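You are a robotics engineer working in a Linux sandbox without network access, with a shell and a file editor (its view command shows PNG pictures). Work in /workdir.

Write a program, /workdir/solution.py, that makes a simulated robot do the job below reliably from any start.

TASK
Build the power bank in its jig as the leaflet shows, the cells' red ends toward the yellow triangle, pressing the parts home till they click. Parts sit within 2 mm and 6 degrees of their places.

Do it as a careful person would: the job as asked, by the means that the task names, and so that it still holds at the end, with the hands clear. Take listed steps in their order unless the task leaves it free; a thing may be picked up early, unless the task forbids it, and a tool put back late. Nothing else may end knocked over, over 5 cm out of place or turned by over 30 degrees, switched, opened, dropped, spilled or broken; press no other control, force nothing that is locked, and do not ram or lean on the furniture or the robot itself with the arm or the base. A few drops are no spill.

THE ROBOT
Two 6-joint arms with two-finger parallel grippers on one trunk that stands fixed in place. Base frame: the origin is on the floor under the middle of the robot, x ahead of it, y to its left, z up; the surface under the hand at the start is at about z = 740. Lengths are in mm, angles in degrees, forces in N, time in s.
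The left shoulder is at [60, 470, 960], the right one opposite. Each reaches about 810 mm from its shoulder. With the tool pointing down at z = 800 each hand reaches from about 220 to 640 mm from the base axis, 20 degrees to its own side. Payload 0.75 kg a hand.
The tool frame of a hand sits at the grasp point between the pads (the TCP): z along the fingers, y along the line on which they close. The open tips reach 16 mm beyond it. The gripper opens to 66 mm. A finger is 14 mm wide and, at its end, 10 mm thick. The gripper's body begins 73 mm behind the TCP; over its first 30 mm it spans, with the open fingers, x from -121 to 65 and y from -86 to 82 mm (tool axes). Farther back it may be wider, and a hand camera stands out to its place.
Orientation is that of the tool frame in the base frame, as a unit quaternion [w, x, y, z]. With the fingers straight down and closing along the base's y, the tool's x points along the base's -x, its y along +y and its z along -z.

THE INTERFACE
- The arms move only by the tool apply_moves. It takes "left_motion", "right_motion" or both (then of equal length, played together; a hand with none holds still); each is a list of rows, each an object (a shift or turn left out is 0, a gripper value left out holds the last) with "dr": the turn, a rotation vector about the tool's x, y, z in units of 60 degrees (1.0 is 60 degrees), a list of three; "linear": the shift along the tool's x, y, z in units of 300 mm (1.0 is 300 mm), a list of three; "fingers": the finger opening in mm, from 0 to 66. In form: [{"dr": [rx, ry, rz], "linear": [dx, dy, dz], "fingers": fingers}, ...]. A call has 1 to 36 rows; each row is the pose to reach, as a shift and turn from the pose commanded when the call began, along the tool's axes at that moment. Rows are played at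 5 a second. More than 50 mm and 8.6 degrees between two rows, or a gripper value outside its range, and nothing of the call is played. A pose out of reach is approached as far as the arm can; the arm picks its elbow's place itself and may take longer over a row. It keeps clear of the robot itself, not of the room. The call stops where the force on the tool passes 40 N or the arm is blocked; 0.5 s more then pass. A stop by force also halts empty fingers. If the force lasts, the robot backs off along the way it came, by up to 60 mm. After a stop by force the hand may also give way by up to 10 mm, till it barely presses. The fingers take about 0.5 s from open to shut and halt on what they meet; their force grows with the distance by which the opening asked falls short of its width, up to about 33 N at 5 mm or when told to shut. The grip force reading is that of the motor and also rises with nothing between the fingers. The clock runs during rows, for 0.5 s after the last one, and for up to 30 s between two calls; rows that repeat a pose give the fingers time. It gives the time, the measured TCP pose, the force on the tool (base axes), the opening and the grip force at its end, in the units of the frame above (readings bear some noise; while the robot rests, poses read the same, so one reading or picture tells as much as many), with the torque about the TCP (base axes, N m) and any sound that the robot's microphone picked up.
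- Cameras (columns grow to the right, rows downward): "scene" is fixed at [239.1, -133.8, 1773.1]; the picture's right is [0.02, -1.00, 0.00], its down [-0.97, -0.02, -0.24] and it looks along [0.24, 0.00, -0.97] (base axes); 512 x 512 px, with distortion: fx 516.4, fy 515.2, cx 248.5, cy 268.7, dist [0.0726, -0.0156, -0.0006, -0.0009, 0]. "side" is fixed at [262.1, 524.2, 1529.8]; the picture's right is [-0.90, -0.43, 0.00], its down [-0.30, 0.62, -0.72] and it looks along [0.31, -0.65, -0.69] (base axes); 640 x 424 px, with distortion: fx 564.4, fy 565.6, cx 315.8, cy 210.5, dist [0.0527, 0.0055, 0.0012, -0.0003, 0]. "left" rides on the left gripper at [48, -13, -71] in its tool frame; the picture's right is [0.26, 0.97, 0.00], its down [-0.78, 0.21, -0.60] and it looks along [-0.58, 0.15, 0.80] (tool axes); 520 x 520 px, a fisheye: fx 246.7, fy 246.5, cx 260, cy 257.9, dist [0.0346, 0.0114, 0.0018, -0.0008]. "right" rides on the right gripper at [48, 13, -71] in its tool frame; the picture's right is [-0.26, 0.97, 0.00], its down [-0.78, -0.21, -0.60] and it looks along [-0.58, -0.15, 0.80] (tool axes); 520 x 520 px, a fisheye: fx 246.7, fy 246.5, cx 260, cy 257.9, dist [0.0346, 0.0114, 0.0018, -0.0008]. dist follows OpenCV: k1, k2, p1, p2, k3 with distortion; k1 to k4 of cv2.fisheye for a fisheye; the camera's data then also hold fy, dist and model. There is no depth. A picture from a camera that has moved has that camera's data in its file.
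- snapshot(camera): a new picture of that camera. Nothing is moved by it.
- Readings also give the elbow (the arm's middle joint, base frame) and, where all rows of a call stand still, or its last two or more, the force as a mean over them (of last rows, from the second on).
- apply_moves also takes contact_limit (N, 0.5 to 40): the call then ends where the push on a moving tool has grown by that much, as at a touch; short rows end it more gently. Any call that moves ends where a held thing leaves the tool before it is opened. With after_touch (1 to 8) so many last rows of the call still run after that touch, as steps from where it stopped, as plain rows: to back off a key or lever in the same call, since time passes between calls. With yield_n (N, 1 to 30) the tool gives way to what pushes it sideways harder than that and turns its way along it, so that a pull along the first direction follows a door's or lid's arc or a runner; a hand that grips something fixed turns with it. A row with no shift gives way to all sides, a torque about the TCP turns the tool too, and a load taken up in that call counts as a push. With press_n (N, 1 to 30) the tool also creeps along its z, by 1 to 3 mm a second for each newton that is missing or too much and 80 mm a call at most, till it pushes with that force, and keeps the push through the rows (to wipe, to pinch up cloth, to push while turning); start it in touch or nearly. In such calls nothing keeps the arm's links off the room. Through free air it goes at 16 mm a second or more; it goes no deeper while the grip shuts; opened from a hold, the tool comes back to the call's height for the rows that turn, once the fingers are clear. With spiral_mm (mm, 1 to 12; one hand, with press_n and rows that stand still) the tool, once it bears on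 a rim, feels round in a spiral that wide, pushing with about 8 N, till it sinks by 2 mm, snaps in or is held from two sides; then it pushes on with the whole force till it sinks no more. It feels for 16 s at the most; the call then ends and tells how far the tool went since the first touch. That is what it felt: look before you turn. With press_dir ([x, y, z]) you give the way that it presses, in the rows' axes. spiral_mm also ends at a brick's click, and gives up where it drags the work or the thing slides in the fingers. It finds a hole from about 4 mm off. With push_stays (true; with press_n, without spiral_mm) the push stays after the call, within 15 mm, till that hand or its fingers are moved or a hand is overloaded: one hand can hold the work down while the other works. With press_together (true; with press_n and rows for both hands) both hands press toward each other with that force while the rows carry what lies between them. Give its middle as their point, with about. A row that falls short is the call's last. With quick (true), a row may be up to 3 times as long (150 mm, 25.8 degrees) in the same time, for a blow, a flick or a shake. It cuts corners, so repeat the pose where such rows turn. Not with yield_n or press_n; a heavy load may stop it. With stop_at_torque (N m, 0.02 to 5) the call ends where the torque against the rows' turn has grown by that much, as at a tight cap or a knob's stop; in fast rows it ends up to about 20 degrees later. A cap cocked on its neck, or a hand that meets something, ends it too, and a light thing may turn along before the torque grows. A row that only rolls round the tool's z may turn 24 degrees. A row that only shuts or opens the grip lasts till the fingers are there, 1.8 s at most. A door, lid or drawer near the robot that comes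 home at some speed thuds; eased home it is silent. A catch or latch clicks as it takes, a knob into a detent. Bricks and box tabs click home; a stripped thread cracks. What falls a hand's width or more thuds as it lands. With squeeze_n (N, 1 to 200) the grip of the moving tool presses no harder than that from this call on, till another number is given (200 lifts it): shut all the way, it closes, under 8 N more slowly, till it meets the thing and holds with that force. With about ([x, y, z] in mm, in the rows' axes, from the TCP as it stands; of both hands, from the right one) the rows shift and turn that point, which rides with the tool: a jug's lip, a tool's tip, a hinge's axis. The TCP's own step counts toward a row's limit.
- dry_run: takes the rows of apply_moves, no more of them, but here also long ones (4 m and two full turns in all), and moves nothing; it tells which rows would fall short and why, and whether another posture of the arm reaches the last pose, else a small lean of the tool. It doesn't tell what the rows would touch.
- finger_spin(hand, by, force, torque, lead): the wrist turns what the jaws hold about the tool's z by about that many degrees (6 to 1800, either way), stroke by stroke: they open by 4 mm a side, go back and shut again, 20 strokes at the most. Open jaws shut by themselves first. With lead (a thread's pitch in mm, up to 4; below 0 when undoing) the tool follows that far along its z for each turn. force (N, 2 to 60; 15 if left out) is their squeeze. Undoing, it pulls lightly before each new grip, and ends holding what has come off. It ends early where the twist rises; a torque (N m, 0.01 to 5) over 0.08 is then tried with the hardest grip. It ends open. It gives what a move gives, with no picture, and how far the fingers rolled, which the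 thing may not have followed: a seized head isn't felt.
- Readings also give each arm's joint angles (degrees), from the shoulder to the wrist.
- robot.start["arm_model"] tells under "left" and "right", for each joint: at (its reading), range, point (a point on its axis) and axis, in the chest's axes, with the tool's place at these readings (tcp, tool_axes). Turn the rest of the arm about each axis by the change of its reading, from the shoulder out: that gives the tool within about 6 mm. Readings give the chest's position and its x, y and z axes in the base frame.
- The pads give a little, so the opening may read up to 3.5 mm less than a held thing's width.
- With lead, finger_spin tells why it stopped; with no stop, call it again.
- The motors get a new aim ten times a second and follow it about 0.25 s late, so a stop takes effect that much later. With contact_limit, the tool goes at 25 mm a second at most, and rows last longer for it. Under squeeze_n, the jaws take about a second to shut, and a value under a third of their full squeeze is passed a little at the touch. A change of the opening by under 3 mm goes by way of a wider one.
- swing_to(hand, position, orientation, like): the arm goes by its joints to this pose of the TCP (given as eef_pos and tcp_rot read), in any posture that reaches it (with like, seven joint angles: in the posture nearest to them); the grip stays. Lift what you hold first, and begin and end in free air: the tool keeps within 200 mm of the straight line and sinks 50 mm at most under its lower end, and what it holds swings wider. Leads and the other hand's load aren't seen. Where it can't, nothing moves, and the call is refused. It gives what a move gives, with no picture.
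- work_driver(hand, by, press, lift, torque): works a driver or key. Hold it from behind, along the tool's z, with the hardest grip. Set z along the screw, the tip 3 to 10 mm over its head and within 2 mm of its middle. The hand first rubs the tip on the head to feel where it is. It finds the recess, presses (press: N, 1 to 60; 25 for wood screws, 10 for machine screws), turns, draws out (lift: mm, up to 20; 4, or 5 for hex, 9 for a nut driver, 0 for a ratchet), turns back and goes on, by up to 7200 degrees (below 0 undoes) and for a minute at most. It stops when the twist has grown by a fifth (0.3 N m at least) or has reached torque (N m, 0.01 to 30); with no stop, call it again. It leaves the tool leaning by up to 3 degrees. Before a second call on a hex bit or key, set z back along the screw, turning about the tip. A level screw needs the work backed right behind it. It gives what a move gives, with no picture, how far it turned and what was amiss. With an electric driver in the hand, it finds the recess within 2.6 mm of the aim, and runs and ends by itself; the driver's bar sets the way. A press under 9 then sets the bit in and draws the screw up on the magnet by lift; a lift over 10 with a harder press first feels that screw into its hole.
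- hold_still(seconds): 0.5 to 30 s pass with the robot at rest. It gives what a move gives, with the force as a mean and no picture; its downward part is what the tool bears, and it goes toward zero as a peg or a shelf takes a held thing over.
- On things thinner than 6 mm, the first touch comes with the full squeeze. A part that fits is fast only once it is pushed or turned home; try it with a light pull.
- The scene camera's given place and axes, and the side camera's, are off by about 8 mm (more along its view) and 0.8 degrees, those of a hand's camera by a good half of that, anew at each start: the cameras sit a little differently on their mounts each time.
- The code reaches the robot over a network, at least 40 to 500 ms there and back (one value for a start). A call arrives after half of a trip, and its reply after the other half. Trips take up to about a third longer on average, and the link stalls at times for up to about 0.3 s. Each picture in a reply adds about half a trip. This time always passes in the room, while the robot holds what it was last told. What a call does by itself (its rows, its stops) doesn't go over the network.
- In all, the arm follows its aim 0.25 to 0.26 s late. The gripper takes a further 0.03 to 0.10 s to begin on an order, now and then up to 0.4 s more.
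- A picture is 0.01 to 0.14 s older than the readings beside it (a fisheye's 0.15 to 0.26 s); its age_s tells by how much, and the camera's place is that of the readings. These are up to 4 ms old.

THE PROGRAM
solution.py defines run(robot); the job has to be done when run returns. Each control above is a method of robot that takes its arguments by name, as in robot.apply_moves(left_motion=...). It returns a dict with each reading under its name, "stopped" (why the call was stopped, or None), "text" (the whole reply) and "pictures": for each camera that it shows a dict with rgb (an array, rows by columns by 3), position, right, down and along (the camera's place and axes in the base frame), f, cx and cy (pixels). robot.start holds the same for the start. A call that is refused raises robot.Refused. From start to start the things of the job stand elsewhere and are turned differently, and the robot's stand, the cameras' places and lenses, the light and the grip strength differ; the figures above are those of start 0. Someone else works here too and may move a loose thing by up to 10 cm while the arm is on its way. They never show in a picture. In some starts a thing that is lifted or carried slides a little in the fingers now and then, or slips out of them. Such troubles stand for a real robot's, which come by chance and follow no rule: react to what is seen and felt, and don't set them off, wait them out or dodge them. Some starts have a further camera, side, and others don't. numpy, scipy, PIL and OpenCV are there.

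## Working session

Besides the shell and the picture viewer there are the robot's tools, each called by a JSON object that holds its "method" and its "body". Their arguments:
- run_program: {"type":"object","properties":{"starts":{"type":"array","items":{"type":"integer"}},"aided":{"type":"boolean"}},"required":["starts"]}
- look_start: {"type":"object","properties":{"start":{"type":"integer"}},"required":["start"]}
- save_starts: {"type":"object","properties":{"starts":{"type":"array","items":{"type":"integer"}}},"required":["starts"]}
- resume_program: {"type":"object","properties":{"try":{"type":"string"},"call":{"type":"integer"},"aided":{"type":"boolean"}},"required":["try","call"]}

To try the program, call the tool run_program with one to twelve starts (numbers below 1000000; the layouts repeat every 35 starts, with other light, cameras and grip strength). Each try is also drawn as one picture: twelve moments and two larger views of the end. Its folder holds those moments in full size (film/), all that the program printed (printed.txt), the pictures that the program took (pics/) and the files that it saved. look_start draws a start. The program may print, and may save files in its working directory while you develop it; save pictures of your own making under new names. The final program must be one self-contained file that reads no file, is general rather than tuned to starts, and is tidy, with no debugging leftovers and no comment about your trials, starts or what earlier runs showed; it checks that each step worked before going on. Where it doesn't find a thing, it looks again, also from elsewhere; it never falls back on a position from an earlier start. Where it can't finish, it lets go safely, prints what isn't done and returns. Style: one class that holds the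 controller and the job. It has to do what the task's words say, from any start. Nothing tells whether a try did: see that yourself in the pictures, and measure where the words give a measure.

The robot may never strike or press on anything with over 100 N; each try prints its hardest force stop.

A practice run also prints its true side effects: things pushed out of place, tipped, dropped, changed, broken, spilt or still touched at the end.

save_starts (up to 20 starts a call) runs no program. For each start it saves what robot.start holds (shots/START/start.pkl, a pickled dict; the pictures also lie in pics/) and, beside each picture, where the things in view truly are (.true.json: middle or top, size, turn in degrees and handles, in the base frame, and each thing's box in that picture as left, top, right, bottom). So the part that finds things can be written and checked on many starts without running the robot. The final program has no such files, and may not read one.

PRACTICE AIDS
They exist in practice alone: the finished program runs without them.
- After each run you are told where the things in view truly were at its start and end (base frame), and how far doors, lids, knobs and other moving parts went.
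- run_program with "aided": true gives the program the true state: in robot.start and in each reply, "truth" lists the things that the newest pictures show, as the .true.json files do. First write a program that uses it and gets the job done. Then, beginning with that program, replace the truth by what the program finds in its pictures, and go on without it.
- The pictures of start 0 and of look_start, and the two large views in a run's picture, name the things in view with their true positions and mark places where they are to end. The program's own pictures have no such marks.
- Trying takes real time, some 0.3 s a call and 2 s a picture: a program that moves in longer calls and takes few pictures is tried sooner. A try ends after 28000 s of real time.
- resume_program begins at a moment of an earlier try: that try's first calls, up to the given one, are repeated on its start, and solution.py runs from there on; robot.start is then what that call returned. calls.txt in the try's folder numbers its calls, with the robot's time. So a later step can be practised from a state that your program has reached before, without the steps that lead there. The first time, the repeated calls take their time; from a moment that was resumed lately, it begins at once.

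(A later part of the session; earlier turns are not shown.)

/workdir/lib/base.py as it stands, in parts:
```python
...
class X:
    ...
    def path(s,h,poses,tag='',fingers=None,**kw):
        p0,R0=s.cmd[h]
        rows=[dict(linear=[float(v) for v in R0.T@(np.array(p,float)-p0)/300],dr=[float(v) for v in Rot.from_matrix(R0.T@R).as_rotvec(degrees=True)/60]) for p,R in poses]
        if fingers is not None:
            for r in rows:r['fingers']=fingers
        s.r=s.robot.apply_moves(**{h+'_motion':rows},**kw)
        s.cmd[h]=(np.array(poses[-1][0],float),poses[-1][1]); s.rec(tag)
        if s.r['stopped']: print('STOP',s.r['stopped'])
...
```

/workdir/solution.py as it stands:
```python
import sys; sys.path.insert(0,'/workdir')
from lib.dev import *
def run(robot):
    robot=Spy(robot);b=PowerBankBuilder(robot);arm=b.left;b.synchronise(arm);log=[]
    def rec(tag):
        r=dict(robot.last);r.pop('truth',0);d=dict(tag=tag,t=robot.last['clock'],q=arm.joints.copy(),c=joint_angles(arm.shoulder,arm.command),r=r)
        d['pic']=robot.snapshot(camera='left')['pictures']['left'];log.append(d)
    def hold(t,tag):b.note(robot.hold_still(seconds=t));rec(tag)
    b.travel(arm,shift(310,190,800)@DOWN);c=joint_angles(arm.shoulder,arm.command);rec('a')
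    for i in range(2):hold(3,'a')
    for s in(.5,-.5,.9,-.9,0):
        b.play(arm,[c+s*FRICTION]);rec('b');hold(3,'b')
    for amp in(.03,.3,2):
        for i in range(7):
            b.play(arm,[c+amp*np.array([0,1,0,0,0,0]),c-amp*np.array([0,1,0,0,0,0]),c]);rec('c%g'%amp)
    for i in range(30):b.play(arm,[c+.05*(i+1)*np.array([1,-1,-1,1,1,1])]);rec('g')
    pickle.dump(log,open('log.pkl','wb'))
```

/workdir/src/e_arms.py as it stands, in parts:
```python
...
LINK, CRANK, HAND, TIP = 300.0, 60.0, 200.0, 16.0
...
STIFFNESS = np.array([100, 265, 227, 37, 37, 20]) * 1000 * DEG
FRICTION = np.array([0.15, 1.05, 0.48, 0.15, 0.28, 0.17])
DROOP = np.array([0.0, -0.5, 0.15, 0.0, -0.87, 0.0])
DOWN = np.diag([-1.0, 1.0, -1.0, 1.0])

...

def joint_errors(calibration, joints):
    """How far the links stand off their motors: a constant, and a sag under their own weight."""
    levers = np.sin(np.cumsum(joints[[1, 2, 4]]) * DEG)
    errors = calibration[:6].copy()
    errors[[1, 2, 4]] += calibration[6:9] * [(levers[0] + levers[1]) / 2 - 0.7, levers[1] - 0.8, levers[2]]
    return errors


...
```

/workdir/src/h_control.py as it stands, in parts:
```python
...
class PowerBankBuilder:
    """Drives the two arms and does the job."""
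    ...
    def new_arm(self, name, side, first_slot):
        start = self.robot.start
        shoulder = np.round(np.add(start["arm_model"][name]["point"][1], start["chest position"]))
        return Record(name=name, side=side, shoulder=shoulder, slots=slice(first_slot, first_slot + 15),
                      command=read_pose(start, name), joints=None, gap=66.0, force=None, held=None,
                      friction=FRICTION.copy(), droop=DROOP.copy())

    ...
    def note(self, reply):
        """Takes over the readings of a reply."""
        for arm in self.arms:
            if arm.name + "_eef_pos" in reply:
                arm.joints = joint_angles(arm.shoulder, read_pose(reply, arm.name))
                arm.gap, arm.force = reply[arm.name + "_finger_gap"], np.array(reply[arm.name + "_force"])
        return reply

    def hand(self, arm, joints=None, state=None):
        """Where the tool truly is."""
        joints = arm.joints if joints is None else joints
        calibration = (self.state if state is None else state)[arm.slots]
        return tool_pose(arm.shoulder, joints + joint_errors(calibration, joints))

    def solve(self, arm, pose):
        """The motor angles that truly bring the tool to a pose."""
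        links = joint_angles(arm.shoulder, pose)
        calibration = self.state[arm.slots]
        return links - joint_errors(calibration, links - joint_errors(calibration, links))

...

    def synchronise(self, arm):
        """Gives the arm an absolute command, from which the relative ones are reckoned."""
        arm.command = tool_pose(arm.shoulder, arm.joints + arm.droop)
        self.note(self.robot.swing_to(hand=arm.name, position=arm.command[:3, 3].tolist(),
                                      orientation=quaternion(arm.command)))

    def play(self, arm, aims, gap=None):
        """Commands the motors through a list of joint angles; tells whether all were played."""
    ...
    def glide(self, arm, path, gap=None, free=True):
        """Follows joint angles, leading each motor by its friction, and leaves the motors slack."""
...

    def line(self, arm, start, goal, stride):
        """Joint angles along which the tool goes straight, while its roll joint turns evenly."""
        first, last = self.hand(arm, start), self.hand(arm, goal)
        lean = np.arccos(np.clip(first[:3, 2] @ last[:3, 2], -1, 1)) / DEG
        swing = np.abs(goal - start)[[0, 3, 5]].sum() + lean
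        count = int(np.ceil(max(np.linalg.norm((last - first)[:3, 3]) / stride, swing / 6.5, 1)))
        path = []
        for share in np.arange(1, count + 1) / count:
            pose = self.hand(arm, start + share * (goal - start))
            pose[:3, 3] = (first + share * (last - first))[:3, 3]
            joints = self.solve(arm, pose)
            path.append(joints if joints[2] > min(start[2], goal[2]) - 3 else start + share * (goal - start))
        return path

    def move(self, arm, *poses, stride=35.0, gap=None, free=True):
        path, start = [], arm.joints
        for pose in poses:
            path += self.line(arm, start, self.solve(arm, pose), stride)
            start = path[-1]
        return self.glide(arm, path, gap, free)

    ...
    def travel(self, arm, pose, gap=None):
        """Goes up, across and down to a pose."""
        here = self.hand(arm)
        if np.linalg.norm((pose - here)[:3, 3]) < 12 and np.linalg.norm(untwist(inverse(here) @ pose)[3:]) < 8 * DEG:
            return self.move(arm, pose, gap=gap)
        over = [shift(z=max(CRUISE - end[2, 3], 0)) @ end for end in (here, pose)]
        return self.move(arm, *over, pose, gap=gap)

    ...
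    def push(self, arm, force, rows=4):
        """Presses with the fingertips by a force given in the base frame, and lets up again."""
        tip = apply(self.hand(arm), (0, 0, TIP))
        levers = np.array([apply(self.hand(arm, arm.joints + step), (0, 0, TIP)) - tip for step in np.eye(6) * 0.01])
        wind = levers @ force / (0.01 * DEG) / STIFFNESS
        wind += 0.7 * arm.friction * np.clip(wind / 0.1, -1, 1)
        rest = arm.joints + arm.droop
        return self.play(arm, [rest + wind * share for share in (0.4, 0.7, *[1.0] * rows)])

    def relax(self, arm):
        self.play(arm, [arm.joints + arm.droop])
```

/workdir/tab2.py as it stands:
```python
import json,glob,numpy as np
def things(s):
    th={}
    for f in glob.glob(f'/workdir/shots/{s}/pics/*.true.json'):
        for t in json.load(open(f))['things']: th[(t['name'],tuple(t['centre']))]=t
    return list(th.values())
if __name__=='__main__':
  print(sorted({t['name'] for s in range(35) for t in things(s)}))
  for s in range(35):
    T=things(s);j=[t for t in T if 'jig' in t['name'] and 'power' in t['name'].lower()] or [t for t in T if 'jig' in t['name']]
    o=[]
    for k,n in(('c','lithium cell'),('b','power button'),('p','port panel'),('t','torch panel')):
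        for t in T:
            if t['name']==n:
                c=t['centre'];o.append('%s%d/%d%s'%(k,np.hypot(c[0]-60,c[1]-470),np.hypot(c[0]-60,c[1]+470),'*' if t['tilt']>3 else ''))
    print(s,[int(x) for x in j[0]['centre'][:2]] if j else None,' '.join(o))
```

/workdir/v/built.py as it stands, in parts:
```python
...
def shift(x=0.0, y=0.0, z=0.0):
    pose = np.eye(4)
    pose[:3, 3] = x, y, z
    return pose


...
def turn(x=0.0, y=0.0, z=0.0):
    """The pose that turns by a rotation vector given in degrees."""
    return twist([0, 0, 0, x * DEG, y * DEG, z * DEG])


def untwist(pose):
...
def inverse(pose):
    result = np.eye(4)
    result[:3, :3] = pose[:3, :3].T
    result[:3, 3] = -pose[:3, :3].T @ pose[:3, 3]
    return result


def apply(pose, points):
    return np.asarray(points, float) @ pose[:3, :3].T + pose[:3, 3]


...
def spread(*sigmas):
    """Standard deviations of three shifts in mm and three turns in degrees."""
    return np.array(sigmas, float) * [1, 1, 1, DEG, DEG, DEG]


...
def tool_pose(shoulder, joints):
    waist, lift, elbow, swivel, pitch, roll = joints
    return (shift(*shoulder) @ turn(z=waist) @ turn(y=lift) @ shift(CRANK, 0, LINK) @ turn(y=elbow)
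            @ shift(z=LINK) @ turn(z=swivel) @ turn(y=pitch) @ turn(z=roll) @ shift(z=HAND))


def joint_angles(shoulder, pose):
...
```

```bash
cd /workdir && cat > /tmp/a.py <<'E'
from lib.dev import *
L=pickle.load(open('runs/012_start22/log.pkl','rb'))
sh=np.array([60,470,960.])
for d in L:
    print(d['tag'],'%.1f'%d['t'],d['c']-d['q'],(tool_pose(sh,d['q'])[:3,3]-tool_pose(sh,d['c'])[:3,3]),np.array(d['r']['left_force']))
print(L[-1]['r']['text'])
E
./py /tmp/a.py
```

```text
a 4.1 [-0.1  -1.58  0.05  0.16 -0.26 -0.22] [ -3.12   3.89 -10.17] [ 2.4 -3.7 -3.1]
a 7.9 [-0.1  -1.52 -0.05  0.15 -0.05 -0.21] [ -3.02   3.79 -10.17] [ 3.3 -4.4 -3.5]
a 11.6 [-0.15 -1.45 -0.13  0.26  0.04 -0.34] [-3.02  3.89 -9.97] [ 2.9 -4.4 -2.9]
b 12.8 [-0.09 -0.85  0.01  0.11  0.04 -0.11] [-1.26  1.89 -5.53] [-4.5  4.5  0. ]
b 16.5 [-0.06 -0.88  0.06  0.   -0.07  0.  ] [-1.26  1.99 -5.53] [-1.   3.2  0.8]
b 17.5 [-0.15 -1.94 -0.03 -0.17 -0.4  -0.09] [ -3.64   6.15 -12.98] [-2.8  2.4 -5.1]
b 21.2 [-0.14 -1.89  0.15 -0.08 -0.39 -0.04] [ -2.84   4.85 -11.98] [-0.3  0.6 -4.6]
b 22.3 [-0.14 -0.41 -0.01  0.06  0.26  0.04] [ 0.34  0.8  -2.7 ] [-0.1 -1.1  3.1]
b 26.0 [-0.19 -0.39 -0.14  0.06  0.36 -0.01] [ 0.24  1.4  -3.  ] [-1.   1.7  2. ]
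b 27.0 [-0.33 -2.16 -0.74  0.   -0.19 -0.33] [ -6.34  10.36 -17.05] [ 0.5  1.4 -6.3]
b 30.7 [-0.17 -2.02 -0.54 -0.05  0.12 -0.14] [ -5.04   7.56 -15.45] [ 2.1 -0.5 -6.8]
b 31.6 [-0.13 -1.07 -0.07  0.09  0.33 -0.07] [-1.12  2.19 -7.27] [ 3.2 -3.8 -0.4]
b 35.4 [-0.15 -1.05 -0.11 -0.03  0.26  0.1 ] [-1.12  2.79 -7.27] [ 1.7 -3.2 -0.5]
c0.03 36.7 [-0.14 -1.02 -0.21 -0.03  0.34  0.11] [-1.42  3.09 -7.47] [ 4.6 -5.6  0. ]
c0.03 38.1 [-0.18 -1.03 -0.2   0.1   0.25 -0.02] [-1.62  3.19 -7.47] [ 3.6 -2.1  0. ]
c0.03 39.5 [-0.11 -1.03 -0.27  0.1   0.33  0.05] [-2.12  3.09 -7.77] [ 3.5 -1.8 -1.1]
c0.03 40.8 [-0.06 -1.02 -0.3   0.1   0.34  0.09] [-2.42  2.99 -7.77] [ 3.7 -2.8 -1.8]
c0.03 42.2 [-0.04 -1.   -0.33  0.1   0.36  0.12] [-2.62  2.99 -7.77] [ 3.4 -2.5 -1.8]
c0.03 43.5 [ 0.01 -1.06 -0.24 -0.01  0.25  0.25] [-2.62  2.89 -7.87] [ 0.   0.5 -1.9]
c0.03 44.9 [ 0.03 -1.06 -0.24 -0.01  0.25  0.16] [-2.72  2.79 -7.87] [ 1.2  0.2 -3.2]
c0.3 46.2 [ 0.06 -0.97 -0.3  -0.11 -0.04  0.37] [-3.42  3.69 -7.47] [ 0.3  0.8 -1.2]
c0.3 47.6 [ 0.07 -0.96 -0.31 -0.13  0.13  0.39] [-3.12  3.29 -7.47] [-1.9  2.8 -1.1]
c0.3 48.9 [ 0.07 -0.97 -0.28 -0.13  0.1   0.27] [-3.02  3.19 -7.37] [ 0.1  1.  -2. ]
c0.3 50.3 [ 0.05 -0.99 -0.26 -0.13  0.11  0.26] [-2.92  3.19 -7.47] [-0.3  0.6 -1.5]
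c0.3 51.6 [ 0.06 -0.99 -0.24 -0.13  0.09  0.27] [-2.92  3.09 -7.37] [ 0.3  0.2 -0.5]
c0.3 53.0 [ 0.02 -0.97 -0.28 -0.01  0.19  0.15] [-2.82  2.99 -7.37] [ 0.6 -1.4 -2.6]
c0.3 54.4 [ 0.06 -1.   -0.21 -0.13  0.07  0.27] [-2.82  2.99 -7.37] [ 0.7  0.1 -0.6]
c2 55.7 [ 0.04 -1.21 -0.21 -0.    0.19  0.04] [-3.02  2.99 -8.67] [-3.1  2.9 -0.6]
c2 57.0 [ 0.05 -1.3  -0.24 -0.    0.31  0.05] [-3.12  2.99 -9.37] [ 3.8 -5.4 -0.5]
c2 58.4 [ 0.01 -0.96 -0.3  -0.03  0.36  0.15] [-2.42  2.69 -7.37] [ 1.7 -0.2 -1. ]
c2 59.8 [ 0.02 -1.14 -0.24 -0.11  0.07 -0.13] [-3.02  3.59 -8.37] [-5.2  4.8 -2.4]
c2 61.1 [-0.01 -1.21 -0.06  0.01 -0.11 -0.25] [-2.82  3.19 -8.17] [ 5.4 -4.5 -3.8]
c2 62.5 [ 0.07 -0.97 -0.08 -0.13 -0.1   0.05] [-2.52  2.59 -6.67] [ 0.3  1.2 -1.9]
c2 63.8 [ 0.11 -1.2   0.04 -0.1  -0.3   0.18] [-3.12  2.79 -7.77] [ 2.8 -2.6 -2.6]
g 64.8 [ 0.12 -1.2  -0.08  0.06 -0.15 -0.01] [-3.67  2.73 -8.18] [ 2.2 -5.  -1.5]
g 65.7 [ 0.12 -1.22 -0.19 -0.01 -0.    0.08] [-3.72  3.07 -8.7 ] [ 0.5 -0.5 -2.1]
g 66.7 [ 0.04 -1.23 -0.28  0.04  0.05  0.  ] [-3.77  3.71 -9.11] [-0.4 -0.3 -2.6]
g 67.6 [ 0.08 -1.27 -0.31  0.09  0.08  0.04] [-4.22  3.65 -9.53] [-1.6 -1.5 -3. ]
g 68.6 [ 0.11 -1.34 -0.31  0.14  0.09  0.08] [-4.58  3.48 -9.95] [-2.5  1.7 -4.3]
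g 69.5 [ 0.15 -1.37 -0.34  0.19  0.1   0.12] [ -5.03   3.42 -10.26] [-2.5  2.6 -3.6]
g 70.5 [ 0.2  -1.42 -0.28  0.24  0.04  0.16] [ -5.28   3.05 -10.38] [-4.5  4.1 -4.1]
g 71.4 [ 0.06 -1.45 -0.28  0.29  0.02  0.03] [ -4.83   3.68 -10.6 ] [-4.4  2.8 -4.1]
g 72.4 [ 0.12 -1.56 -0.25 -0.12 -0.12  0.19] [ -4.78   4.51 -11.22] [-0.4  0.4 -4.1]
g 73.4 [ 0.14 -1.57 -0.32  0.04 -0.01  0.13] [ -5.23   4.24 -11.54] [-2.9  1.8 -4.4]
g 74.3 [ 0.12 -1.61 -0.33  0.09 -0.01 -0.  ] [ -5.37   4.37 -11.86] [-2.2  0.9 -5.4]
g 75.2 [ 0.09 -1.62 -0.35  0.14 -0.04 -0.04] [ -5.42   4.6  -11.98] [-2.5  1.2 -5.7]
g 76.2 [ 0.12 -1.64 -0.39  0.07  0.06  0.08] [ -5.47   4.62 -12.3 ] [ 2.6 -1.9 -2.8]
g 77.2 [ 0.18 -1.7  -0.43 -0.    0.18  0.23] [ -5.62   4.45 -12.82] [-0.3 -1.2 -6.5]
g 78.1 [ 0.16 -1.75 -0.41  0.05  0.17  0.32] [ -5.67   4.47 -13.14] [-0.7 -0.8 -6.1]
g 79.0 [-0.07 -1.81 -0.37  0.1   0.13  0.09] [ -4.62   5.39 -13.37] [-1.4  1.3 -6.1]
g 80.0 [-0.05 -1.83 -0.34  0.15  0.07  0.12] [ -4.87   5.21 -13.39] [-3.3  1.9 -6.5]
g 80.9 [-0.04 -1.84 -0.35  0.2   0.05 -0.11] [ -5.11   5.23 -13.52] [-1.2  0.8 -6.9]
g 81.9 [ 0.01 -1.9  -0.32  0.25  0.03 -0.06] [ -5.46   4.94 -13.84] [ 0.1 -0.2 -6.7]
g 82.8 [ 0.04 -1.87 -0.44  0.18  0.14 -0.06] [ -5.71   5.16 -14.07] [ 0.  -0.4 -7.1]
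g 83.8 [ 0.04 -1.93 -0.38  0.35  0.02 -0.14] [ -6.15   4.97 -14.3 ] [-2.5  2.1 -6.9]
g 84.7 [ 0.06 -1.93 -0.44  0.28  0.11 -0.04] [ -6.2    5.09 -14.52] [-0.7 -0.5 -6.6]
g 85.7 [-0.01 -1.91 -0.51  0.45  0.03 -0.19] [ -6.65   5.6  -14.65] [-1.4  0.1 -8. ]
g 86.8 [-0.11 -1.97 -0.49  0.5   0.02 -0.3 ] [ -6.29   6.01 -14.98] [-2.7  1.5 -7.5]
g 87.8 [-0.05 -2.07 -0.23  0.33 -0.36 -0.2 ] [ -6.04   5.81 -14.71] [ 2.2 -1.5 -7. ]
g 88.8 [ 0.01 -2.05 -0.29  0.02 -0.13  0.23] [ -5.48   5.72 -14.84] [ 3.4 -4.2 -5.8]
g 89.7 [ 0.06 -2.12 -0.26  0.08 -0.14  0.28] [ -5.83   5.43 -15.17] [-0.7 -0.2 -8.4]
g 90.7 [ 0.02 -2.06 -0.37  0.24 -0.06  0.16] [ -6.17   5.53 -15.21] [ 0.5 -1.3 -7.8]
g 91.6 [ 0.04 -2.07 -0.44  0.17  0.05  0.27] [ -6.22   5.63 -15.54] [-0.2 -1.1 -8.5]
g 92.6 [ 0.08 -2.11 -0.39  0.11 -0.09  0.15] [ -6.46   5.73 -15.67] [-1.3  0.8 -8.2]
clock: 92.6
left_eef_pos: [322.2, 195.6, 802.8]
left_tcp_rot: [0.007, 0.008, 1.0, 0.005]
left_force: [-1.3, 0.8, -8.2]
left_moment: [-0.36, -0.16, 0.1]
left_finger_gap: 66.0
left_grasp_force: 0.1
left_joint angles: [46.8, 22.1, 0.0, 113.2, -1.3, 44.6, 46.7]
left_elbow: [174.6, 349.4, 1215.8]
right_eef_pos: [344.3, -82.1, 1025.8]
right_tcp_rot: [-0.004, 0.0, 1.0, -0.004]
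right_force: [-0.7, -1.2, -0.3]
right_moment: [0.08, 0.03, -0.04]
right_finger_gap: 66.0
right_grasp_force: 0.1
right_joint angles: [53.7, 25.7, 0.0, 60.3, 0.1, 94.6, 53.7]
right_elbow: [171.2, -322.6, 1203.2]
left joints allow a turn about the tool's z of: [220.0, -130.0]
chest position: [0.0, 0.0, 959.8]
chest axes: [[1.0, 0.0, 0.0], [0.0, 1.0, 0.0], [0.0, 0.0, 1.0]]
```

```bash
cd /workdir && cat runs/010_start22/solution.py; cat runs/010_start22/printed.txt | tail -40; ./py tab2.py | tail -36
```

```text
import sys; sys.path.insert(0,'/workdir')
from lib.dev import *
class Dev(PowerBankBuilder):
    log=[]
    def glide(self,arm,path,gap=None,free=True):
        q0=arm.joints.copy();d,f=arm.droop.copy(),arm.friction.copy()
        r=super().glide(arm,path,gap,free);self.log.append(dict(arm=arm.name,q0=q0,path=np.array(path),q1=arm.joints.copy(),droop=d,friction=f));return r
    def learn(self,view,found,predict,floor):
        print('   fit',six(twist(found.step)),'%.2f %d'%(found.score,found.count));super().learn(view,found,predict,floor)
def run(robot):
    robot=Spy(robot);b=Dev(robot)
    for arm in b.arms:
        q=arm.joints.copy();b.synchronise(arm);print('sync',arm.joints-q)
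        b.park(arm)
    r=robot.snapshot(camera='scene')
    T={t['name']:t for t in true_things(robot)};c=np.array(T['upper shell']['centre'])
    T={'power bank jig':dict(centre=c+[37,187,0]),'power bank parts board':dict(centre=c+[52,-28,0])}
    for l,n in((b.jig,'power bank jig'),(b.tray,'power bank parts board')):
        print(T[n]);b.state[l.slots]=[T[n]['centre'][0]+8,T[n]['centre'][1]-6,1];l.pose=b.landmark_pose(l,b.state)
    views=[]
    for arm in b.arms:
        j=b.jig.pose[:3,3];t=b.tray.pose[:3,3]
        P=[(j+[0,-20,170],0),(j+[-60,0,90],-90),(j+[0,20,80],-170),(j+[-80,-60,130],70),(j+[40,0,80],0),(j+[-50,0,60],-30)] if arm.side>0 else [(t+[-40,-40,190],0),(t+[-100,-100,100],90),(t+[80,-120,100],170),(t+[-100,60,130],-70),(t+[60,-60,90],0),(t+[-120,-120,70],30)]
        V=[]
        for i,(p,yaw) in enumerate(P):
            for lean in range(0,40,5):
                a=np.arctan2(*(p-arm.shoulder)[1::-1])/DEG
                pose=shift(*p)@turn(z=a)@turn(y=-lean)@turn(z=yaw-a)@DOWN
                if b.reaches(arm,pose) and b.reaches(arm,shift(z=max(0,CRUISE-p[2]))@pose):break
            else:print('skip');continue
            b.travel(arm,pose,(66,24)[i%2]);t0=time.time();v=b.snapshot(arm);t1=time.time();V.append((i%2,v));print(arm.name,i,lean,'miss %.1f'%b.miss(arm,pose))
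            for l in((b.jig,b.tray) if arm.side>0 else (b.tray,b.jig)):
                if not b.register(arm,v,l,5 if i<2 else 1):print('   no',l.name)
            print('   t %.1f %.1f'%(t1-t0,time.time()-t1));views.append(dict(arm=arm.name,q=arm.joints.copy(),gap=arm.gap,pic=robot.last['pictures'][arm.name]))
        for k,g in enumerate((66,24)):print(b.state[arm.slots][9:],b.calibrate_mount(arm,[v for i,v in V if i==k],g))
        print(b.state[arm.slots],np.sqrt(np.diag(b.covariance))[arm.slots],b.state[30:],sep='\n')
        rng=np.random.default_rng(1);base=shift(z=30)@pose
        for k in range(60):
            s=10**rng.uniform(-.5,1.2);p=shift(*np.clip(rng.normal(size=3)*s+(b.hand(arm)-base)[:3,3]*(1 if s<5 else 0),-25,25))@base
            if b.reaches(arm,p):b.move(arm,p)
        print(arm.droop,arm.friction)
        b.park(arm)
    pickle.dump(dict(log=b.log,views=views,state=b.state),open('log.pkl','wb'))
   fit [ 3.36  0.18  2.2   0.04 -0.16  0.4 ] 0.94 204
[ 0.38 -2.36  1.58 -0.22 -0.06 -0.  ] True
   fit [ 1.27 -0.01 -0.64 -0.03  0.14  0.26] 0.95 177
[-2.57 -2.63 -1.2   0.23  0.13 -0.06] True
[ 1.57  0.33 -0.29 -1.89 -0.42 -0.36  0.07 -0.33 -0.22 -3.02 -2.69 -1.37  0.29  0.15 -0.05]
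[0.96 0.19 0.3  0.08 0.16 0.31 0.48 0.26 0.99 0.17 0.23 0.2  0.07 0.15 0.19]
[372.12 200.93   1.54 392.24 -12.83   1.33]
[-0.17 -1.14 -0.41  0.04 -0.01 -0.08] [0.07 0.96 0.43 0.08 0.23 0.14]
right 0 0 miss 8.2
   fit [-14.93  11.85   4.36   3.82   0.91   2.03] 0.83 187
   fit [-2.49 -0.45  0.1   0.32 -0.37  0.43] 0.81 209
   t 1.7 0.7
right 1 0 miss 11.1
   fit [-6.23  9.35 -0.3   0.94 -0.8  -0.09] 0.89 233
   fit [ 0.08 -7.84  3.54 -0.02 -0.09 -0.02] 0.66 167
   t 1.2 0.7
right 2 0 miss 11.5
   fit [-0.71 -0.86 -2.37 -0.38 -0.05  0.13] 0.80 238
   fit [-0.71  0.01 -0.15  0.14 -0.03 -0.01] 0.66 112
   t 1.7 0.1
right 3 0 miss 8.1
   fit [ 0.12  2.88  0.74 -0.27 -0.4   0.02] 0.92 188
   fit [ 0.28  1.46 -0.37 -0.24  0.02 -0.13] 0.60 168
   t 1.5 0.1
right 4 0 miss 9.9
   fit [-0.09  1.35  0.4  -0.08 -0.24 -0.05] 0.86 118
   no jig
   t 1.4 0.1
right 5 0 miss 3.1
   fit [-0.71  0.23  0.71  0.15  0.03  0.05] 0.93 228
   fit [-0.07 -0.49 -0.56  0.09 -0.19  0.09] 0.72 76
   t 1.5 0.1
   fit [ 3.4   0.18  0.27  0.05 -0.14  0.53] 0.96 194
[ 4.62  4.18  0.55  0.25 -0.18  0.17] True
   fit [ 1.01  0.08 -0.39  0.19  0.22 -0.03] 0.95 173
[ 1.68  3.56 -0.46  0.73  0.03 -0.37] True
[ 0.17  0.09  0.2  -2.4   2.51  5.25  0.29 -0.56 -1.54  1.34  3.53 -0.67  0.78  0.05 -0.43]
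[0.09 0.13 0.21 0.07 0.16 0.28 0.28 0.39 0.85 0.19 0.26 0.21 0.07 0.16 0.2 ]
[362.9  194.42  -0.46 375.84 -19.52  -0.67]
[-0.   -1.15 -0.33  0.09  0.04 -0.08] [0.08 1.21 0.32 0.07 0.16 0.17]
['charge board', 'charge indicator', 'foam pad', 'indicator window', 'lithium cell', 'lower shell', 'phone board', 'port panel', 'power bank jig', 'power bank leaflet', 'power bank parts board', 'power button', 'pressure plate', 'purple phone', 'replacement screen', 'torch panel', 'upper shell']
0 None c848/279 c984/577 c880/404 c786/375 b798/655 p938/482 t851/572
1 [415, 50] c754/409 c866/305 c990/580 c794/686 b695/678 p911/397 t917/538
2 [365, 50] c713/335 c771/292 c1011/634 c881/459 p863/535* t840/318*
3 [365, 100] c750/464 c691/399 c858/390* c685/681* b825/351 p878/620 t959/573
4 [465, 50] c912/476* c950/686 c958/539* c884/422* b902/541 p857/350 t931/619*
5 [365, 200] c836/514* c628/409 c717/641* c834/643 b676/715 p734/418 t726/374
6 [365, 200] c626/436* c692/400* c787/494 c813/672 b667/546 p721/669 t831/553
7 [365, 100] c791/271 c873/609 c835/393 c685/635 b832/351 p690/394 t685/703
8 [365, 200] c842/617 c774/431* c669/402 c772/510* b620/693 p825/574 t551/464
9 [365, 200] c742/334* c757/473 c699/736 c835/689 b726/623 p787/648 t899/612
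10 [365, 100] c761/619* c723/328 c790/570* c665/735 b640/366 p886/532 t845/423
11 [365, 200] c644/440 c689/332 c772/660* c760/477 b781/605 p594/820 t655/538
12 [365, 200] c572/461 c665/367* c752/678 c843/613 b777/446 p754/516* t616/438
13 [365, 50] c859/307 c811/632* c769/440 c923/459 b662/697 p731/589 t1015/652
14 [365, 200] c572/461 c836/634 c647/662 c718/461* b688/713 p781/589* t676/378*
15 [365, 50] c835/523 c790/436 c951/609 c856/365* b877/644 p727/655 t856/253
16 [365, 200] c568/452 c760/452 c797/657 c620/392 b808/550 p702/643 t632/554
17 [415, 0] c782/366* c742/357* c1045/590 c869/391 b993/473 p931/306 t925/403*
18 [415, 50] c953/723 c861/315 c930/569* c762/319* b1015/687 p875/400* t993/568
19 [365, 100] c970/697 c813/319 c747/377 c870/634 b673/760 p758/468 t825/389
20 [365, 200] c700/342 c719/393 c584/787 c612/455* b739/581 p758/477 t895/695
21 None c666/375 c723/328 c803/334* c820/572* b871/431 p737/434 t915/691
22 [365, 200] c817/575 c739/435 c665/423 c828/692 b706/356 p582/628 t628/728*
23 [415, 50] c766/381 c817/311 c791/607 c964/598* b757/710 p910/671 t758/462
24 [365, 150] c658/432* c773/373 c677/693* c920/622 b755/459 p761/296 t786/584*
25 [365, 200] c634/493* c695/323 c844/575 c761/654* b776/581* p704/426* t614/392
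26 [365, 200] c686/754 c641/464 c820/725 c864/609 b624/565 p668/671* t699/613
27 [365, 50] c880/592 c769/333 c723/607 c838/246 b976/542 p918/505 t878/320
28 [415, 50] c898/428* c852/280 c867/366* c792/436* b1009/672 p942/659 t822/692
29 [365, 50] c643/569 c841/243 c955/644 c714/699 b813/432 p986/532 t876/330
30 None c741/348 c803/271 c787/551 c804/370 b859/327 p942/700 t959/505
31 [365, 100] c878/464 c723/328 c813/307* c798/336* b930/611 p806/596 t833/400
32 [365, 200] c849/611 c741/494* c698/569* c642/571 b592/469 p657/690* t795/570
33 [365, 100] c659/430 c713/678 c911/570 c829/306* b857/406 p600/724 t719/403
34 [415, 50] c730/369 c786/330 c905/414 c836/368 b865/636 p651/630 t862/301
```

View /workdir/runs/010_start22/film.png

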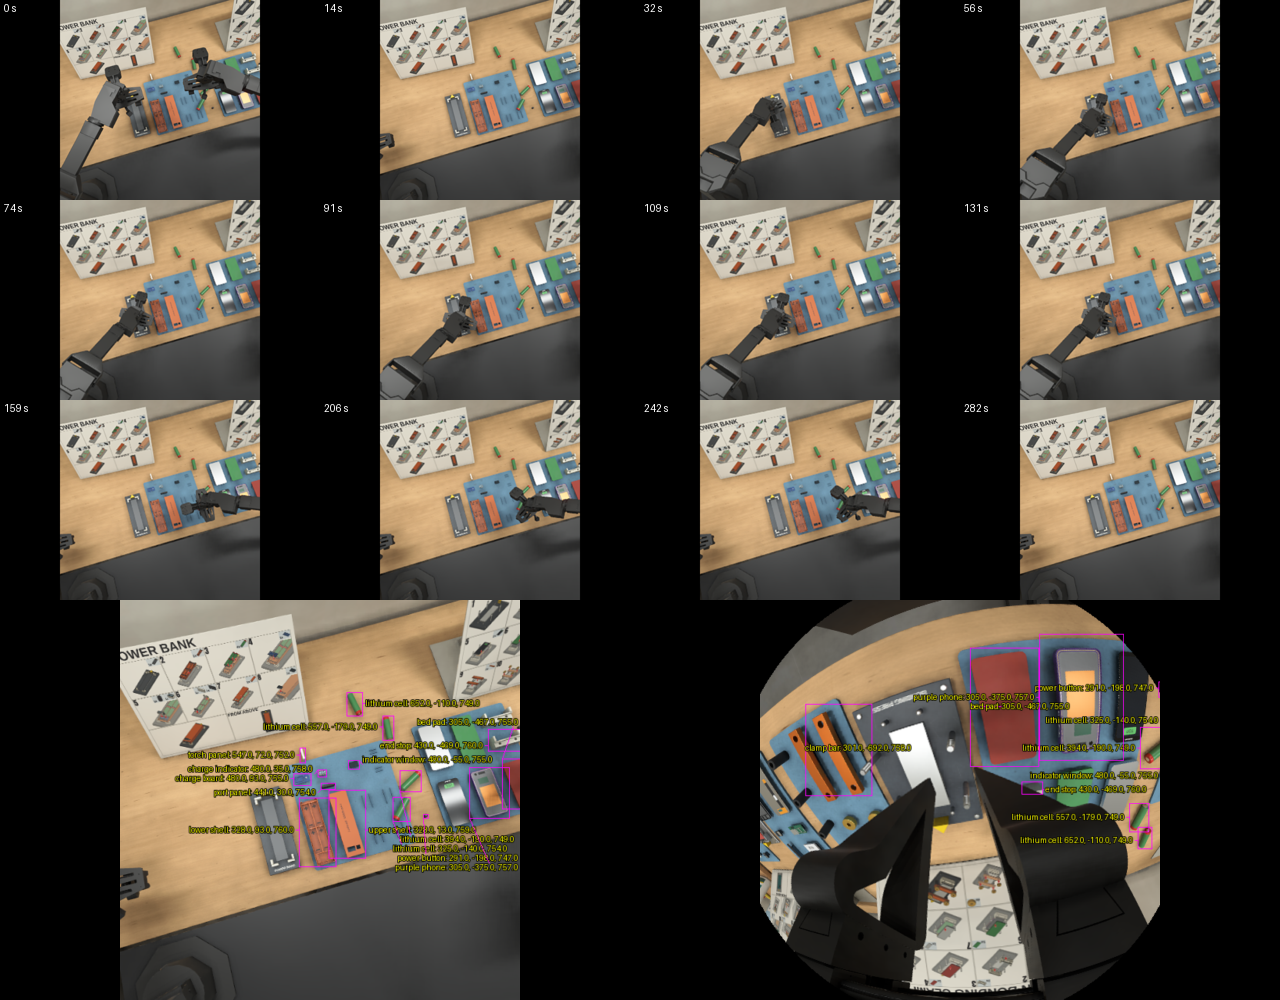

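```bash
cd /workdir && python3 - <<'E'
import re
p='src/e_arms.py';s=open(p).read()
s=s.replace('''FRICTION = np.array([0.15, 1.05, 0.48, 0.15, 0.28, 0.17])
DROOP = np.array([0.0, -0.5, 0.15, 0.0, -0.87, 0.0])
''','''FRICTION = np.array([0.09, 0.9, 0.3, 0.07, 0.14, 0.12])
REVERSAL_COST = np.array([1.5, 8, 3, 0.4, 0.4, 0.4])
''')
s=s.replace('''def joint_errors(''','''def droop(joints):
    """How far the motors must aim beyond the joints to bear the arm's weight."""
    upper, fore = np.sin(np.cumsum(joints[1:3]) * DEG)
    return np.array([0, -0.5 - 0.72 * upper - 0.54 * fore, -0.4 * fore, 0, 0, 0])


def joint_errors(''')
open(p,'w').write(s)
p='src/h_control.py';s=open(p).read()
s=s.replace("friction=FRICTION.copy(), droop=DROOP.copy())","lead=np.zeros(6), bias=np.zeros(6))")
s=s.replace("tool_pose(arm.shoulder, arm.joints + arm.droop)\n","tool_pose(arm.shoulder, self.aim(arm, arm.joints))\n")
s=s.replace('''    def synchronise(''','''    def aim(self, arm, joints):
        """The command under which the motors come to rest at these angles."""
        return joints + droop(joints) + FRICTION * arm.lead + arm.bias

    def synchronise(''')
a=s.index("    def glide(");b=s.index("    def line(")
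s=s[:a]+'''    def glide(self, arm, path, gap=None, free=True, holds=1):
        """Follows joint angles, leading each motor by its friction; in free air it learns what is missing."""
        aims, last = [], arm.joints
        for joints in path:
            arm.lead = np.clip(arm.lead + (joints - last) / 0.005, -1, 1)
            aims.append(self.aim(arm, joints))
            last = joints
        done = self.play(arm, aims + aims[-1:] * holds, gap)
        if done and free:
            arm.bias = np.clip(arm.bias + last - arm.joints, -1.5, 1.5)
        return done

    def errors(self, arm, pose, point, joints=None):
        """The shift of a point of the tool and the turn that are left to a pose, in the base frame."""
        tool = self.hand(arm, joints)
        return np.r_[apply(pose, point) - apply(tool, point), untwist(pose @ inverse(tool))[3:]]

    def nudge(self, arm, pose, point, slack, free=True, holds=1):
        """One small step toward a pose, sparing the joints that would have to turn back."""
        now = self.errors(arm, pose, point) / slack
        slopes = np.array([now - self.errors(arm, pose, point, arm.joints + step) / slack
                           for step in np.eye(6) * 0.01]).T / 0.01
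        options = []
        for used in product((0, 1), repeat=6):
            columns = slopes * used
            step = np.linalg.solve(columns.T @ columns + np.eye(6), columns.T @ now)
            options.append((((now - slopes @ step) ** 2).sum() + REVERSAL_COST @ (step * arm.lead < 0), step))
        return self.glide(arm, [arm.joints + min(options, key=lambda option: option[0])[1]], free=free, holds=holds)

'''+s[b:]
s=s.replace("return self.glide(arm, path, gap, free)","return self.glide(arm, path, gap, free, holds=2)")
s=s.replace('''        wind += 0.7 * arm.friction * np.clip(wind / 0.1, -1, 1)
        rest = arm.joints + arm.droop
''','''        arm.lead = np.clip(wind / 0.1, -1, 1)
        rest = self.aim(arm, arm.joints)
''')
s=s.replace("self.play(arm, [arm.joints + arm.droop])","arm.lead = np.zeros(6)\n        self.play(arm, [self.aim(arm, arm.joints)])")
open(p,'w').write(s)
E
cat > solution.py <<'E'
import sys; sys.path.insert(0,'/workdir')
from lib.dev import *
def run(robot):
    robot=Spy(robot);b=PowerBankBuilder(robot);arm=b.left;b.synchronise(arm);log=[]
    rng=np.random.default_rng(2);SL=spread(.15,.15,.4,.4,.4,.3);pt=(0,0,TIP)
    for k in range(16):
        p=np.array([365,200,830])+rng.uniform(-1,1,3)*[90,90,10];yaw=rng.choice([0,-90,-180]);holds=k%2
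        pose=shift(*p)@turn(z=yaw)@DOWN
        b.travel(arm,shift(z=12)@pose);E=[b.errors(arm,shift(z=12)@pose,pt)]
        Z=[9,7,5.5,4,3,2,1,0,0,0] if k%4<2 else [0]*10
        for z in Z:
            b.nudge(arm,shift(z=z)@pose,pt,SL,holds=holds);E.append(b.errors(arm,shift(z=z)@pose,pt))
        b.note(robot.hold_still(seconds=2));E.append(b.errors(arm,pose,pt))
        log.append(dict(k=k,E=np.array(E)*[1,1,1,1/DEG,1/DEG,1/DEG],bias=arm.bias.copy(),lead=arm.lead.copy(),q=arm.joints.copy()))
    pickle.dump(log,open('log.pkl','wb'))
E
```

```text
(no output)
```

{"method": "run_program", "body": {"starts": [22,8], "aided": true}}

```text
start 22: the program ran to its end; ended at 266 s after 202 calls; force stops 0; side effects: none; picture: runs/013_start22/film.png
truly, at the start (base frame, mm): lower shell middle [328.0, 93.0, 760.0], turned -90.0 degrees; upper shell middle [328.0, 13.0, 759.0], turned -90.0 degrees; lithium cell middle [557.0, -179.0, 749.0], turned -97.0 degrees; lithium cell middle [394.0, -190.0, 749.0], turned -152.0 degrees; lithium cell middle [325.0, -140.0, 754.0], turned 44.0 degrees; lithium cell middle [652.0, -110.0, 749.0], turned 98.0 degrees; charge board middle [480.0, 93.0, 755.0], turned -90.0 degrees; charge indicator middle [480.0, 35.0, 758.0], turned -90.0 degrees; power button middle [291.0, -198.0, 747.0], turned -69.0 degrees; indicator window middle [480.0, -55.0, 755.0], turned -90.0 degrees; port panel middle [441.0, 30.0, 754.0], turned 88.0 degrees; torch panel middle [547.0, 72.0, 752.0], turned 0.0 degrees; power bank parts board middle [380.0, -15.0, 751.0], turned -90.0 degrees; power bank jig middle [365.0, 200.0, 753.0], turned -90.0 degrees; replacement screen middle [305.0, -283.0, 754.0],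 turned -90.0 degrees; pressure plate middle [465.0, -283.0, 757.0], turned -90.0 degrees
truly, at the end (base frame, mm): lower shell middle [328.0, 93.0, 760.0], turned -90.0 degrees; upper shell middle [328.0, 13.0, 759.0], turned -90.0 degrees; lithium cell middle [557.0, -179.0, 749.0], turned -97.0 degrees; lithium cell middle [394.0, -190.0, 749.0], turned -152.0 degrees; lithium cell middle [325.0, -140.0, 754.0], turned 44.0 degrees; lithium cell middle [652.0, -110.0, 749.0], turned 98.0 degrees; charge board middle [480.0, 93.0, 755.0], turned -90.0 degrees; charge indicator middle [480.0, 35.0, 758.0], turned -90.0 degrees; power button middle [291.0, -198.0, 747.0], turned -69.0 degrees; indicator window middle [480.0, -55.0, 755.0], turned -90.0 degrees; port panel middle [441.0, 30.0, 754.0], turned 88.0 degrees; torch panel middle [547.0, 72.0, 752.0], turned 0.0 degrees; power bank jig middle [365.0, 200.0, 753.0], turned -90.0 degrees; power bank parts board middle [380.0, -15.0, 751.0], turned -90.0 degrees; power bank leaflet middle [732.0, 236.0, 873.0], turned -92.0 degrees; replacement screen middle [305.0, -283.0, 754.0], turned -90.0 degrees

start 8: the program ran to its end; ended at 278 s after 203 calls; force stops 0; side effects: none; picture: runs/013_start8/film.png
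truly, at the start (base frame, mm): lower shell middle [328.0, 93.0, 760.0], turned -90.0 degrees; upper shell middle [328.0, 13.0, 759.0], turned -90.0 degrees; lithium cell middle [602.0, -175.0, 749.0], turned -15.0 degrees; lithium cell middle [412.0, -220.0, 749.0], turned 116.0 degrees; lithium cell middle [307.0, -152.0, 754.0], turned -83.0 degrees; lithium cell middle [479.0, -179.0, 752.0], turned -23.0 degrees; charge board middle [480.0, 93.0, 755.0], turned -90.0 degrees; charge indicator middle [480.0, 35.0, 758.0], turned -90.0 degrees; power button middle [518.0, 51.0, 752.0], turned -104.0 degrees; indicator window middle [480.0, -55.0, 755.0], turned -90.0 degrees; port panel middle [560.0, -187.0, 749.0], turned 110.0 degrees; torch panel middle [251.0, -47.0, 754.0], turned 24.0 degrees; power bank jig middle [365.0, 200.0, 753.0], turned -90.0 degrees; power bank parts board middle [380.0, -15.0, 751.0], turned -90.0 degrees; replacement screen middle [305.0, -283.0, 754.0], turned -90.0 degrees; pressure plate middle [465.0, -283.0, 757.0], turned -90.0 degrees
truly, at the end (base frame, mm): lower shell middle [328.0, 93.0, 760.0], turned -90.0 degrees; upper shell middle [328.0, 13.0, 759.0], turned -90.0 degrees; lithium cell middle [602.0, -175.0, 749.0], turned -15.0 degrees; lithium cell middle [412.0, -220.0, 749.0], turned 116.0 degrees; lithium cell middle [307.0, -152.0, 754.0], turned -83.0 degrees; lithium cell middle [479.0, -179.0, 752.0], turned -23.0 degrees; charge board middle [480.0, 93.0, 755.0], turned -90.0 degrees; charge indicator middle [480.0, 35.0, 758.0], turned -90.0 degrees; power button middle [518.0, 51.0, 752.0], turned -104.0 degrees; indicator window middle [480.0, -55.0, 755.0], turned -90.0 degrees; port panel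 middle [560.0, -187.0, 749.0], turned 110.0 degrees; torch panel middle [251.0, -47.0, 754.0], turned 24.0 degrees; power bank jig middle [365.0, 200.0, 753.0], turned -90.0 degrees; power bank parts board middle [380.0, -15.0, 751.0], turned -90.0 degrees; power bank leaflet middle [742.0, 155.0, 873.0], turned -84.0 degrees; replacement screen middle [305.0, -283.0, 754.0], turned -90.0 degrees
```

```bash
cd /workdir && cat > /tmp/a.py <<'E'
from lib.dev import *
import sys
L=[d for f in glob.glob('runs/%s_start*/log.pkl'%sys.argv[1]) for d in pickle.load(open(f,'rb'))]
for m in range(4):
    E=np.array([d['E'] for d in L if d['k']%4==m])
    print('mode',m,'(descend)' if m<2 else '(hover)','holds',m%2)
    print(' xy ',np.sqrt((E[:,:,:2]**2).sum(2).mean(0)))
    print(' z  ',np.sqrt((E[:,:,2]**2).mean(0)))
    print(' til',np.sqrt((E[:,:,3:5]**2).sum(2).mean(0)))
    print(' yaw',np.sqrt((E[:,:,5]**2).mean(0)))
for d in L[:16]:print(d['bias'],d['lead'],d['q'])
print(L[1]['E'],L[3]['E'],sep='\n')
E
./py /tmp/a.py 013
```

```text
mode 0 (descend) holds 0
 xy  [2.06 0.72 1.01 1.04 1.04 0.85 0.99 0.51 0.71 1.12 0.95 0.78]
 z   [1.15 0.89 0.63 1.08 0.69 0.9  0.83 0.69 0.87 1.3  0.73 0.76]
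 til [0.37 0.25 0.38 0.36 0.51 0.41 0.42 0.42 0.47 0.51 0.52 0.52]
 yaw [0.18 0.2  0.16 0.21 0.15 0.15 0.14 0.11 0.11 0.1  0.12 0.12]
mode 1 (descend) holds 1
 xy  [1.71 0.93 0.92 0.91 1.4  1.17 1.09 1.09 0.62 0.88 1.05 1.32]
 z   [2.4  0.99 0.69 1.09 1.09 0.75 0.69 0.47 0.46 1.11 0.69 0.91]
 til [0.25 0.32 0.4  0.36 0.46 0.36 0.33 0.4  0.42 0.52 0.41 0.4 ]
 yaw [0.16 0.15 0.15 0.16 0.24 0.2  0.19 0.23 0.22 0.13 0.22 0.23]
mode 2 (hover) holds 0
 xy  [1.06 0.95 0.83 0.94 1.23 0.69 0.45 0.6  0.64 0.81 0.94 1.06]
 z   [1.39 2.56 0.74 1.13 0.64 0.52 0.41 0.27 0.39 0.4  0.28 0.32]
 til [0.41 0.4  0.43 0.63 0.57 0.64 0.72 0.77 0.86 0.82 0.95 0.95]
 yaw [0.22 0.1  0.22 0.18 0.21 0.25 0.19 0.18 0.28 0.23 0.19 0.19]
mode 3 (hover) holds 1
 xy  [2.64 1.25 1.56 1.37 0.65 1.2  1.16 0.89 0.64 1.   0.77 0.9 ]
 z   [1.65 0.9  0.82 1.06 0.93 0.99 0.71 0.83 0.39 0.52 0.49 0.48]
 til [0.42 0.46 0.41 0.4  0.57 0.77 0.74 0.83 0.73 0.73 0.73 0.73]
 yaw [0.2  0.15 0.11 0.21 0.16 0.15 0.21 0.16 0.23 0.2  0.1  0.11]
[ 0.02  0.11 -0.05  0.12 -0.46  0.12] [-1.  1.  1.  1. -1. -1.] [-49.55  20.97 106.37   0.17  52.44  40.19]
[-0.04 -0.01 -0.28  0.05  0.08 -0.01] [ 1.  1.  1. -1.  1.  1.] [-35.09  21.67 108.66  -0.63  49.76 -34.68]
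[-0.05  0.12  0.33 -0.04  0.   -0.12] [-1.  1. -1.  1. -1. -1.] [-54.41  19.35 110.01   0.29  51.75 -54.59]
[-0.16 -0.07 -0.03  0.06 -0.   -0.27] [ 1.  1. -1. -1.  1. -1.] [-49.05  17.12 113.36  -0.76  49.59  41.28]
[-0.06  0.17 -0.05 -0.41  0.14  0.  ] [ 1.  1.  1. -1. -1.  1.] [-40.05  17.51 111.68  -0.85  50.71 140.72]
[-0.14  0.15 -0.53 -0.22  0.47 -0.35] [-1.  1. -1. -1.  1. -1.] [-48.91  27.02  98.29   0.37  55.03 130.99]
[-0.19 -0.09  0.12  0.39  0.05 -0.41] [ 1.  1. -1.  1.  1. -1.] [-32.87  16.45 114.23  -0.52  50.15 147.59]
[ 0.01 -0.05  0.04 -0.48 -0.17  0.21] [ 1.  1. -1. -1.  1.  1.] [-35.66  32.46  86.79  -0.24  61.43 -35.43]
[-0.01  0.02 -0.14 -0.07 -0.11 -0.06] [-1.  1.  1.  1. -1. -1.] [-55.7   24.33 103.82   0.26  52.    34.14]
[-0.23 -0.04 -0.17  0.05  0.17 -0.22] [ 1.  1. -1.  1.  1.  1.] [-31.16  20.77 107.6   -0.65  51.59 149.47]
[ 0.06 -0.04 -0.04 -0.23  0.03  0.09] [ 1. -1.  1. -1. -1.  1.] [-42.91  19.76 109.6    0.27  50.06  46.91]
[-0.1  -0.05  0.07 -0.19  0.13  0.18] [-1.  1. -1. -1.  1.  1.] [-34.47  15.27 117.06   0.54  48.5  145.29]
[ 0.02  0.06 -0.66 -0.14  0.54  0.27] [-1.  1. -1.  1.  1. -1.] [-36.86  29.6   92.13   0.72  58.52  52.76]
[-0.23  0.14 -0.2   0.03  0.17  0.08] [-1.  1.  1.  1. -1. -1.] [-45.91  29.22  95.82  -0.14  55.07  44.01]
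[ 0.13 -0.27  0.23 -0.5   0.15  0.69] [ 1.  1. -1. -1.  1.  1.] [-46.52  10.91 124.71  -0.26  45.18 -46.45]
[ 0.06 -0.38  0.35 -0.43 -0.18  0.08] [ 1. -1.  1. -1. -1.  1.] [-38.51  30.84  88.55   0.25  60.34 141.37]
[[-1.38 -0.2  -0.04  0.23  0.34 -0.  ]
 [-0.78 -0.56 -0.34 -0.   -0.    0.  ]
 [ 1.15  0.07  0.66  0.11 -0.46 -0.11]
 [-0.78  0.07 -0.34  0.11  0.    0.23]
 [-0.91  1.17 -0.64  0.46  0.11  0.23]
 [ 0.55 -0.2  -0.04  0.23 -0.11  0.23]
 [ 1.41 -0.83  1.16  0.11 -0.34  0.23]
 [ 1.15 -0.99  0.56  0.23 -0.46 -0.11]
 [-0.22  0.17 -0.04  0.46 -0.23 -0.34]
 [-1.48  0.96  0.46  0.8   0.34  0.  ]
 [ 0.91 -0.26  1.06  0.34 -0.34  0.  ]
 [ 0.91 -0.36  1.26  0.34 -0.34  0.  ]]
[[ 2.72 -2.79  3.09 -0.24 -0.4  -0.08]
 [ 1.55 -2.02 -0.41 -0.32 -0.49  0.  ]
 [-1.8   1.83  0.08  0.57  0.41 -0.  ]
 [ 0.03  0.24  0.19  0.24 -0.08  0.16]
 [ 0.06  0.22  0.29  0.16 -0.16  0.16]
 [ 0.18  0.1   0.39  0.08 -0.24  0.16]
 [ 1.25 -1.07  0.49 -0.16 -0.49 -0.16]
 [ 0.3  -0.63  0.39  0.   -0.32 -0.16]
 [ 0.18 -0.55  0.69 -0.08 -0.24 -0.16]
 [-2.01  0.83  0.79  0.57  0.08  0.49]
 [-0.75  1.16 -0.71  0.32 -0.49 -0.16]
 [-1.15  1.46 -0.91  0.32 -0.49 -0.16]]
```

```bash
cd /workdir && cat > solution.py <<'E'
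import sys; sys.path.insert(0,'/workdir')
from lib.dev import *
def run(robot):
    robot=Spy(robot);b=PowerBankBuilder(robot);arm=b.left;b.synchronise(arm);log=[]
    def rec(tag):
        r=dict(robot.last);r.pop('truth',0);log.append(dict(tag=tag,t=robot.last['clock'],q=arm.joints.copy(),c=joint_angles(arm.shoulder,arm.command),r=r))
    b.travel(arm,shift(365,200,830)@DOWN);c=joint_angles(arm.shoulder,arm.command);rec('a')
    if robot.start['left_eef_pos'][1]>X0:
      for j,s in((0,.04),(2,.08),(4,.08),(3,.1),(1,.2)):
        for k in list(range(10))+list(range(10,-10,-1))+list(range(-10,1)):
            b.play(arm,[c+k*s*np.eye(6)[j]]);rec('s%d'%j)
    else:
      T=tool_pose(arm.shoulder,c)
      for n in(1,4,16,34):
        for k in range(8):
            b.play(arm,[joint_angles(arm.shoulder,shift(z=30)@T)]*2)
            b.play(arm,[joint_angles(arm.shoulder,shift(z=8)@T)]*2);rec('u%d'%n)
            b.play(arm,[joint_angles(arm.shoulder,shift(z=8-8*(i+1)/n)@T) for i in range(n)]);rec('d%d'%n)
    pickle.dump(log,open('log.pkl','wb'))
E
python3 -c "
import pickle
a=[pickle.load(open('shots/%d/start.pkl'%s,'rb'))['left_eef_pos'] for s in(22,8)];print(a)
s=open('solution.py').read().replace('>X0','%s%.1f'%('>' if a[0][1]>a[1][1] else '<',(a[0][1]+a[1][1])/2));open('solution.py','w').write(s)"
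```

```text
[[360.2, 213.1, 1043.1], [368.2, 198.2, 993.8]]
```

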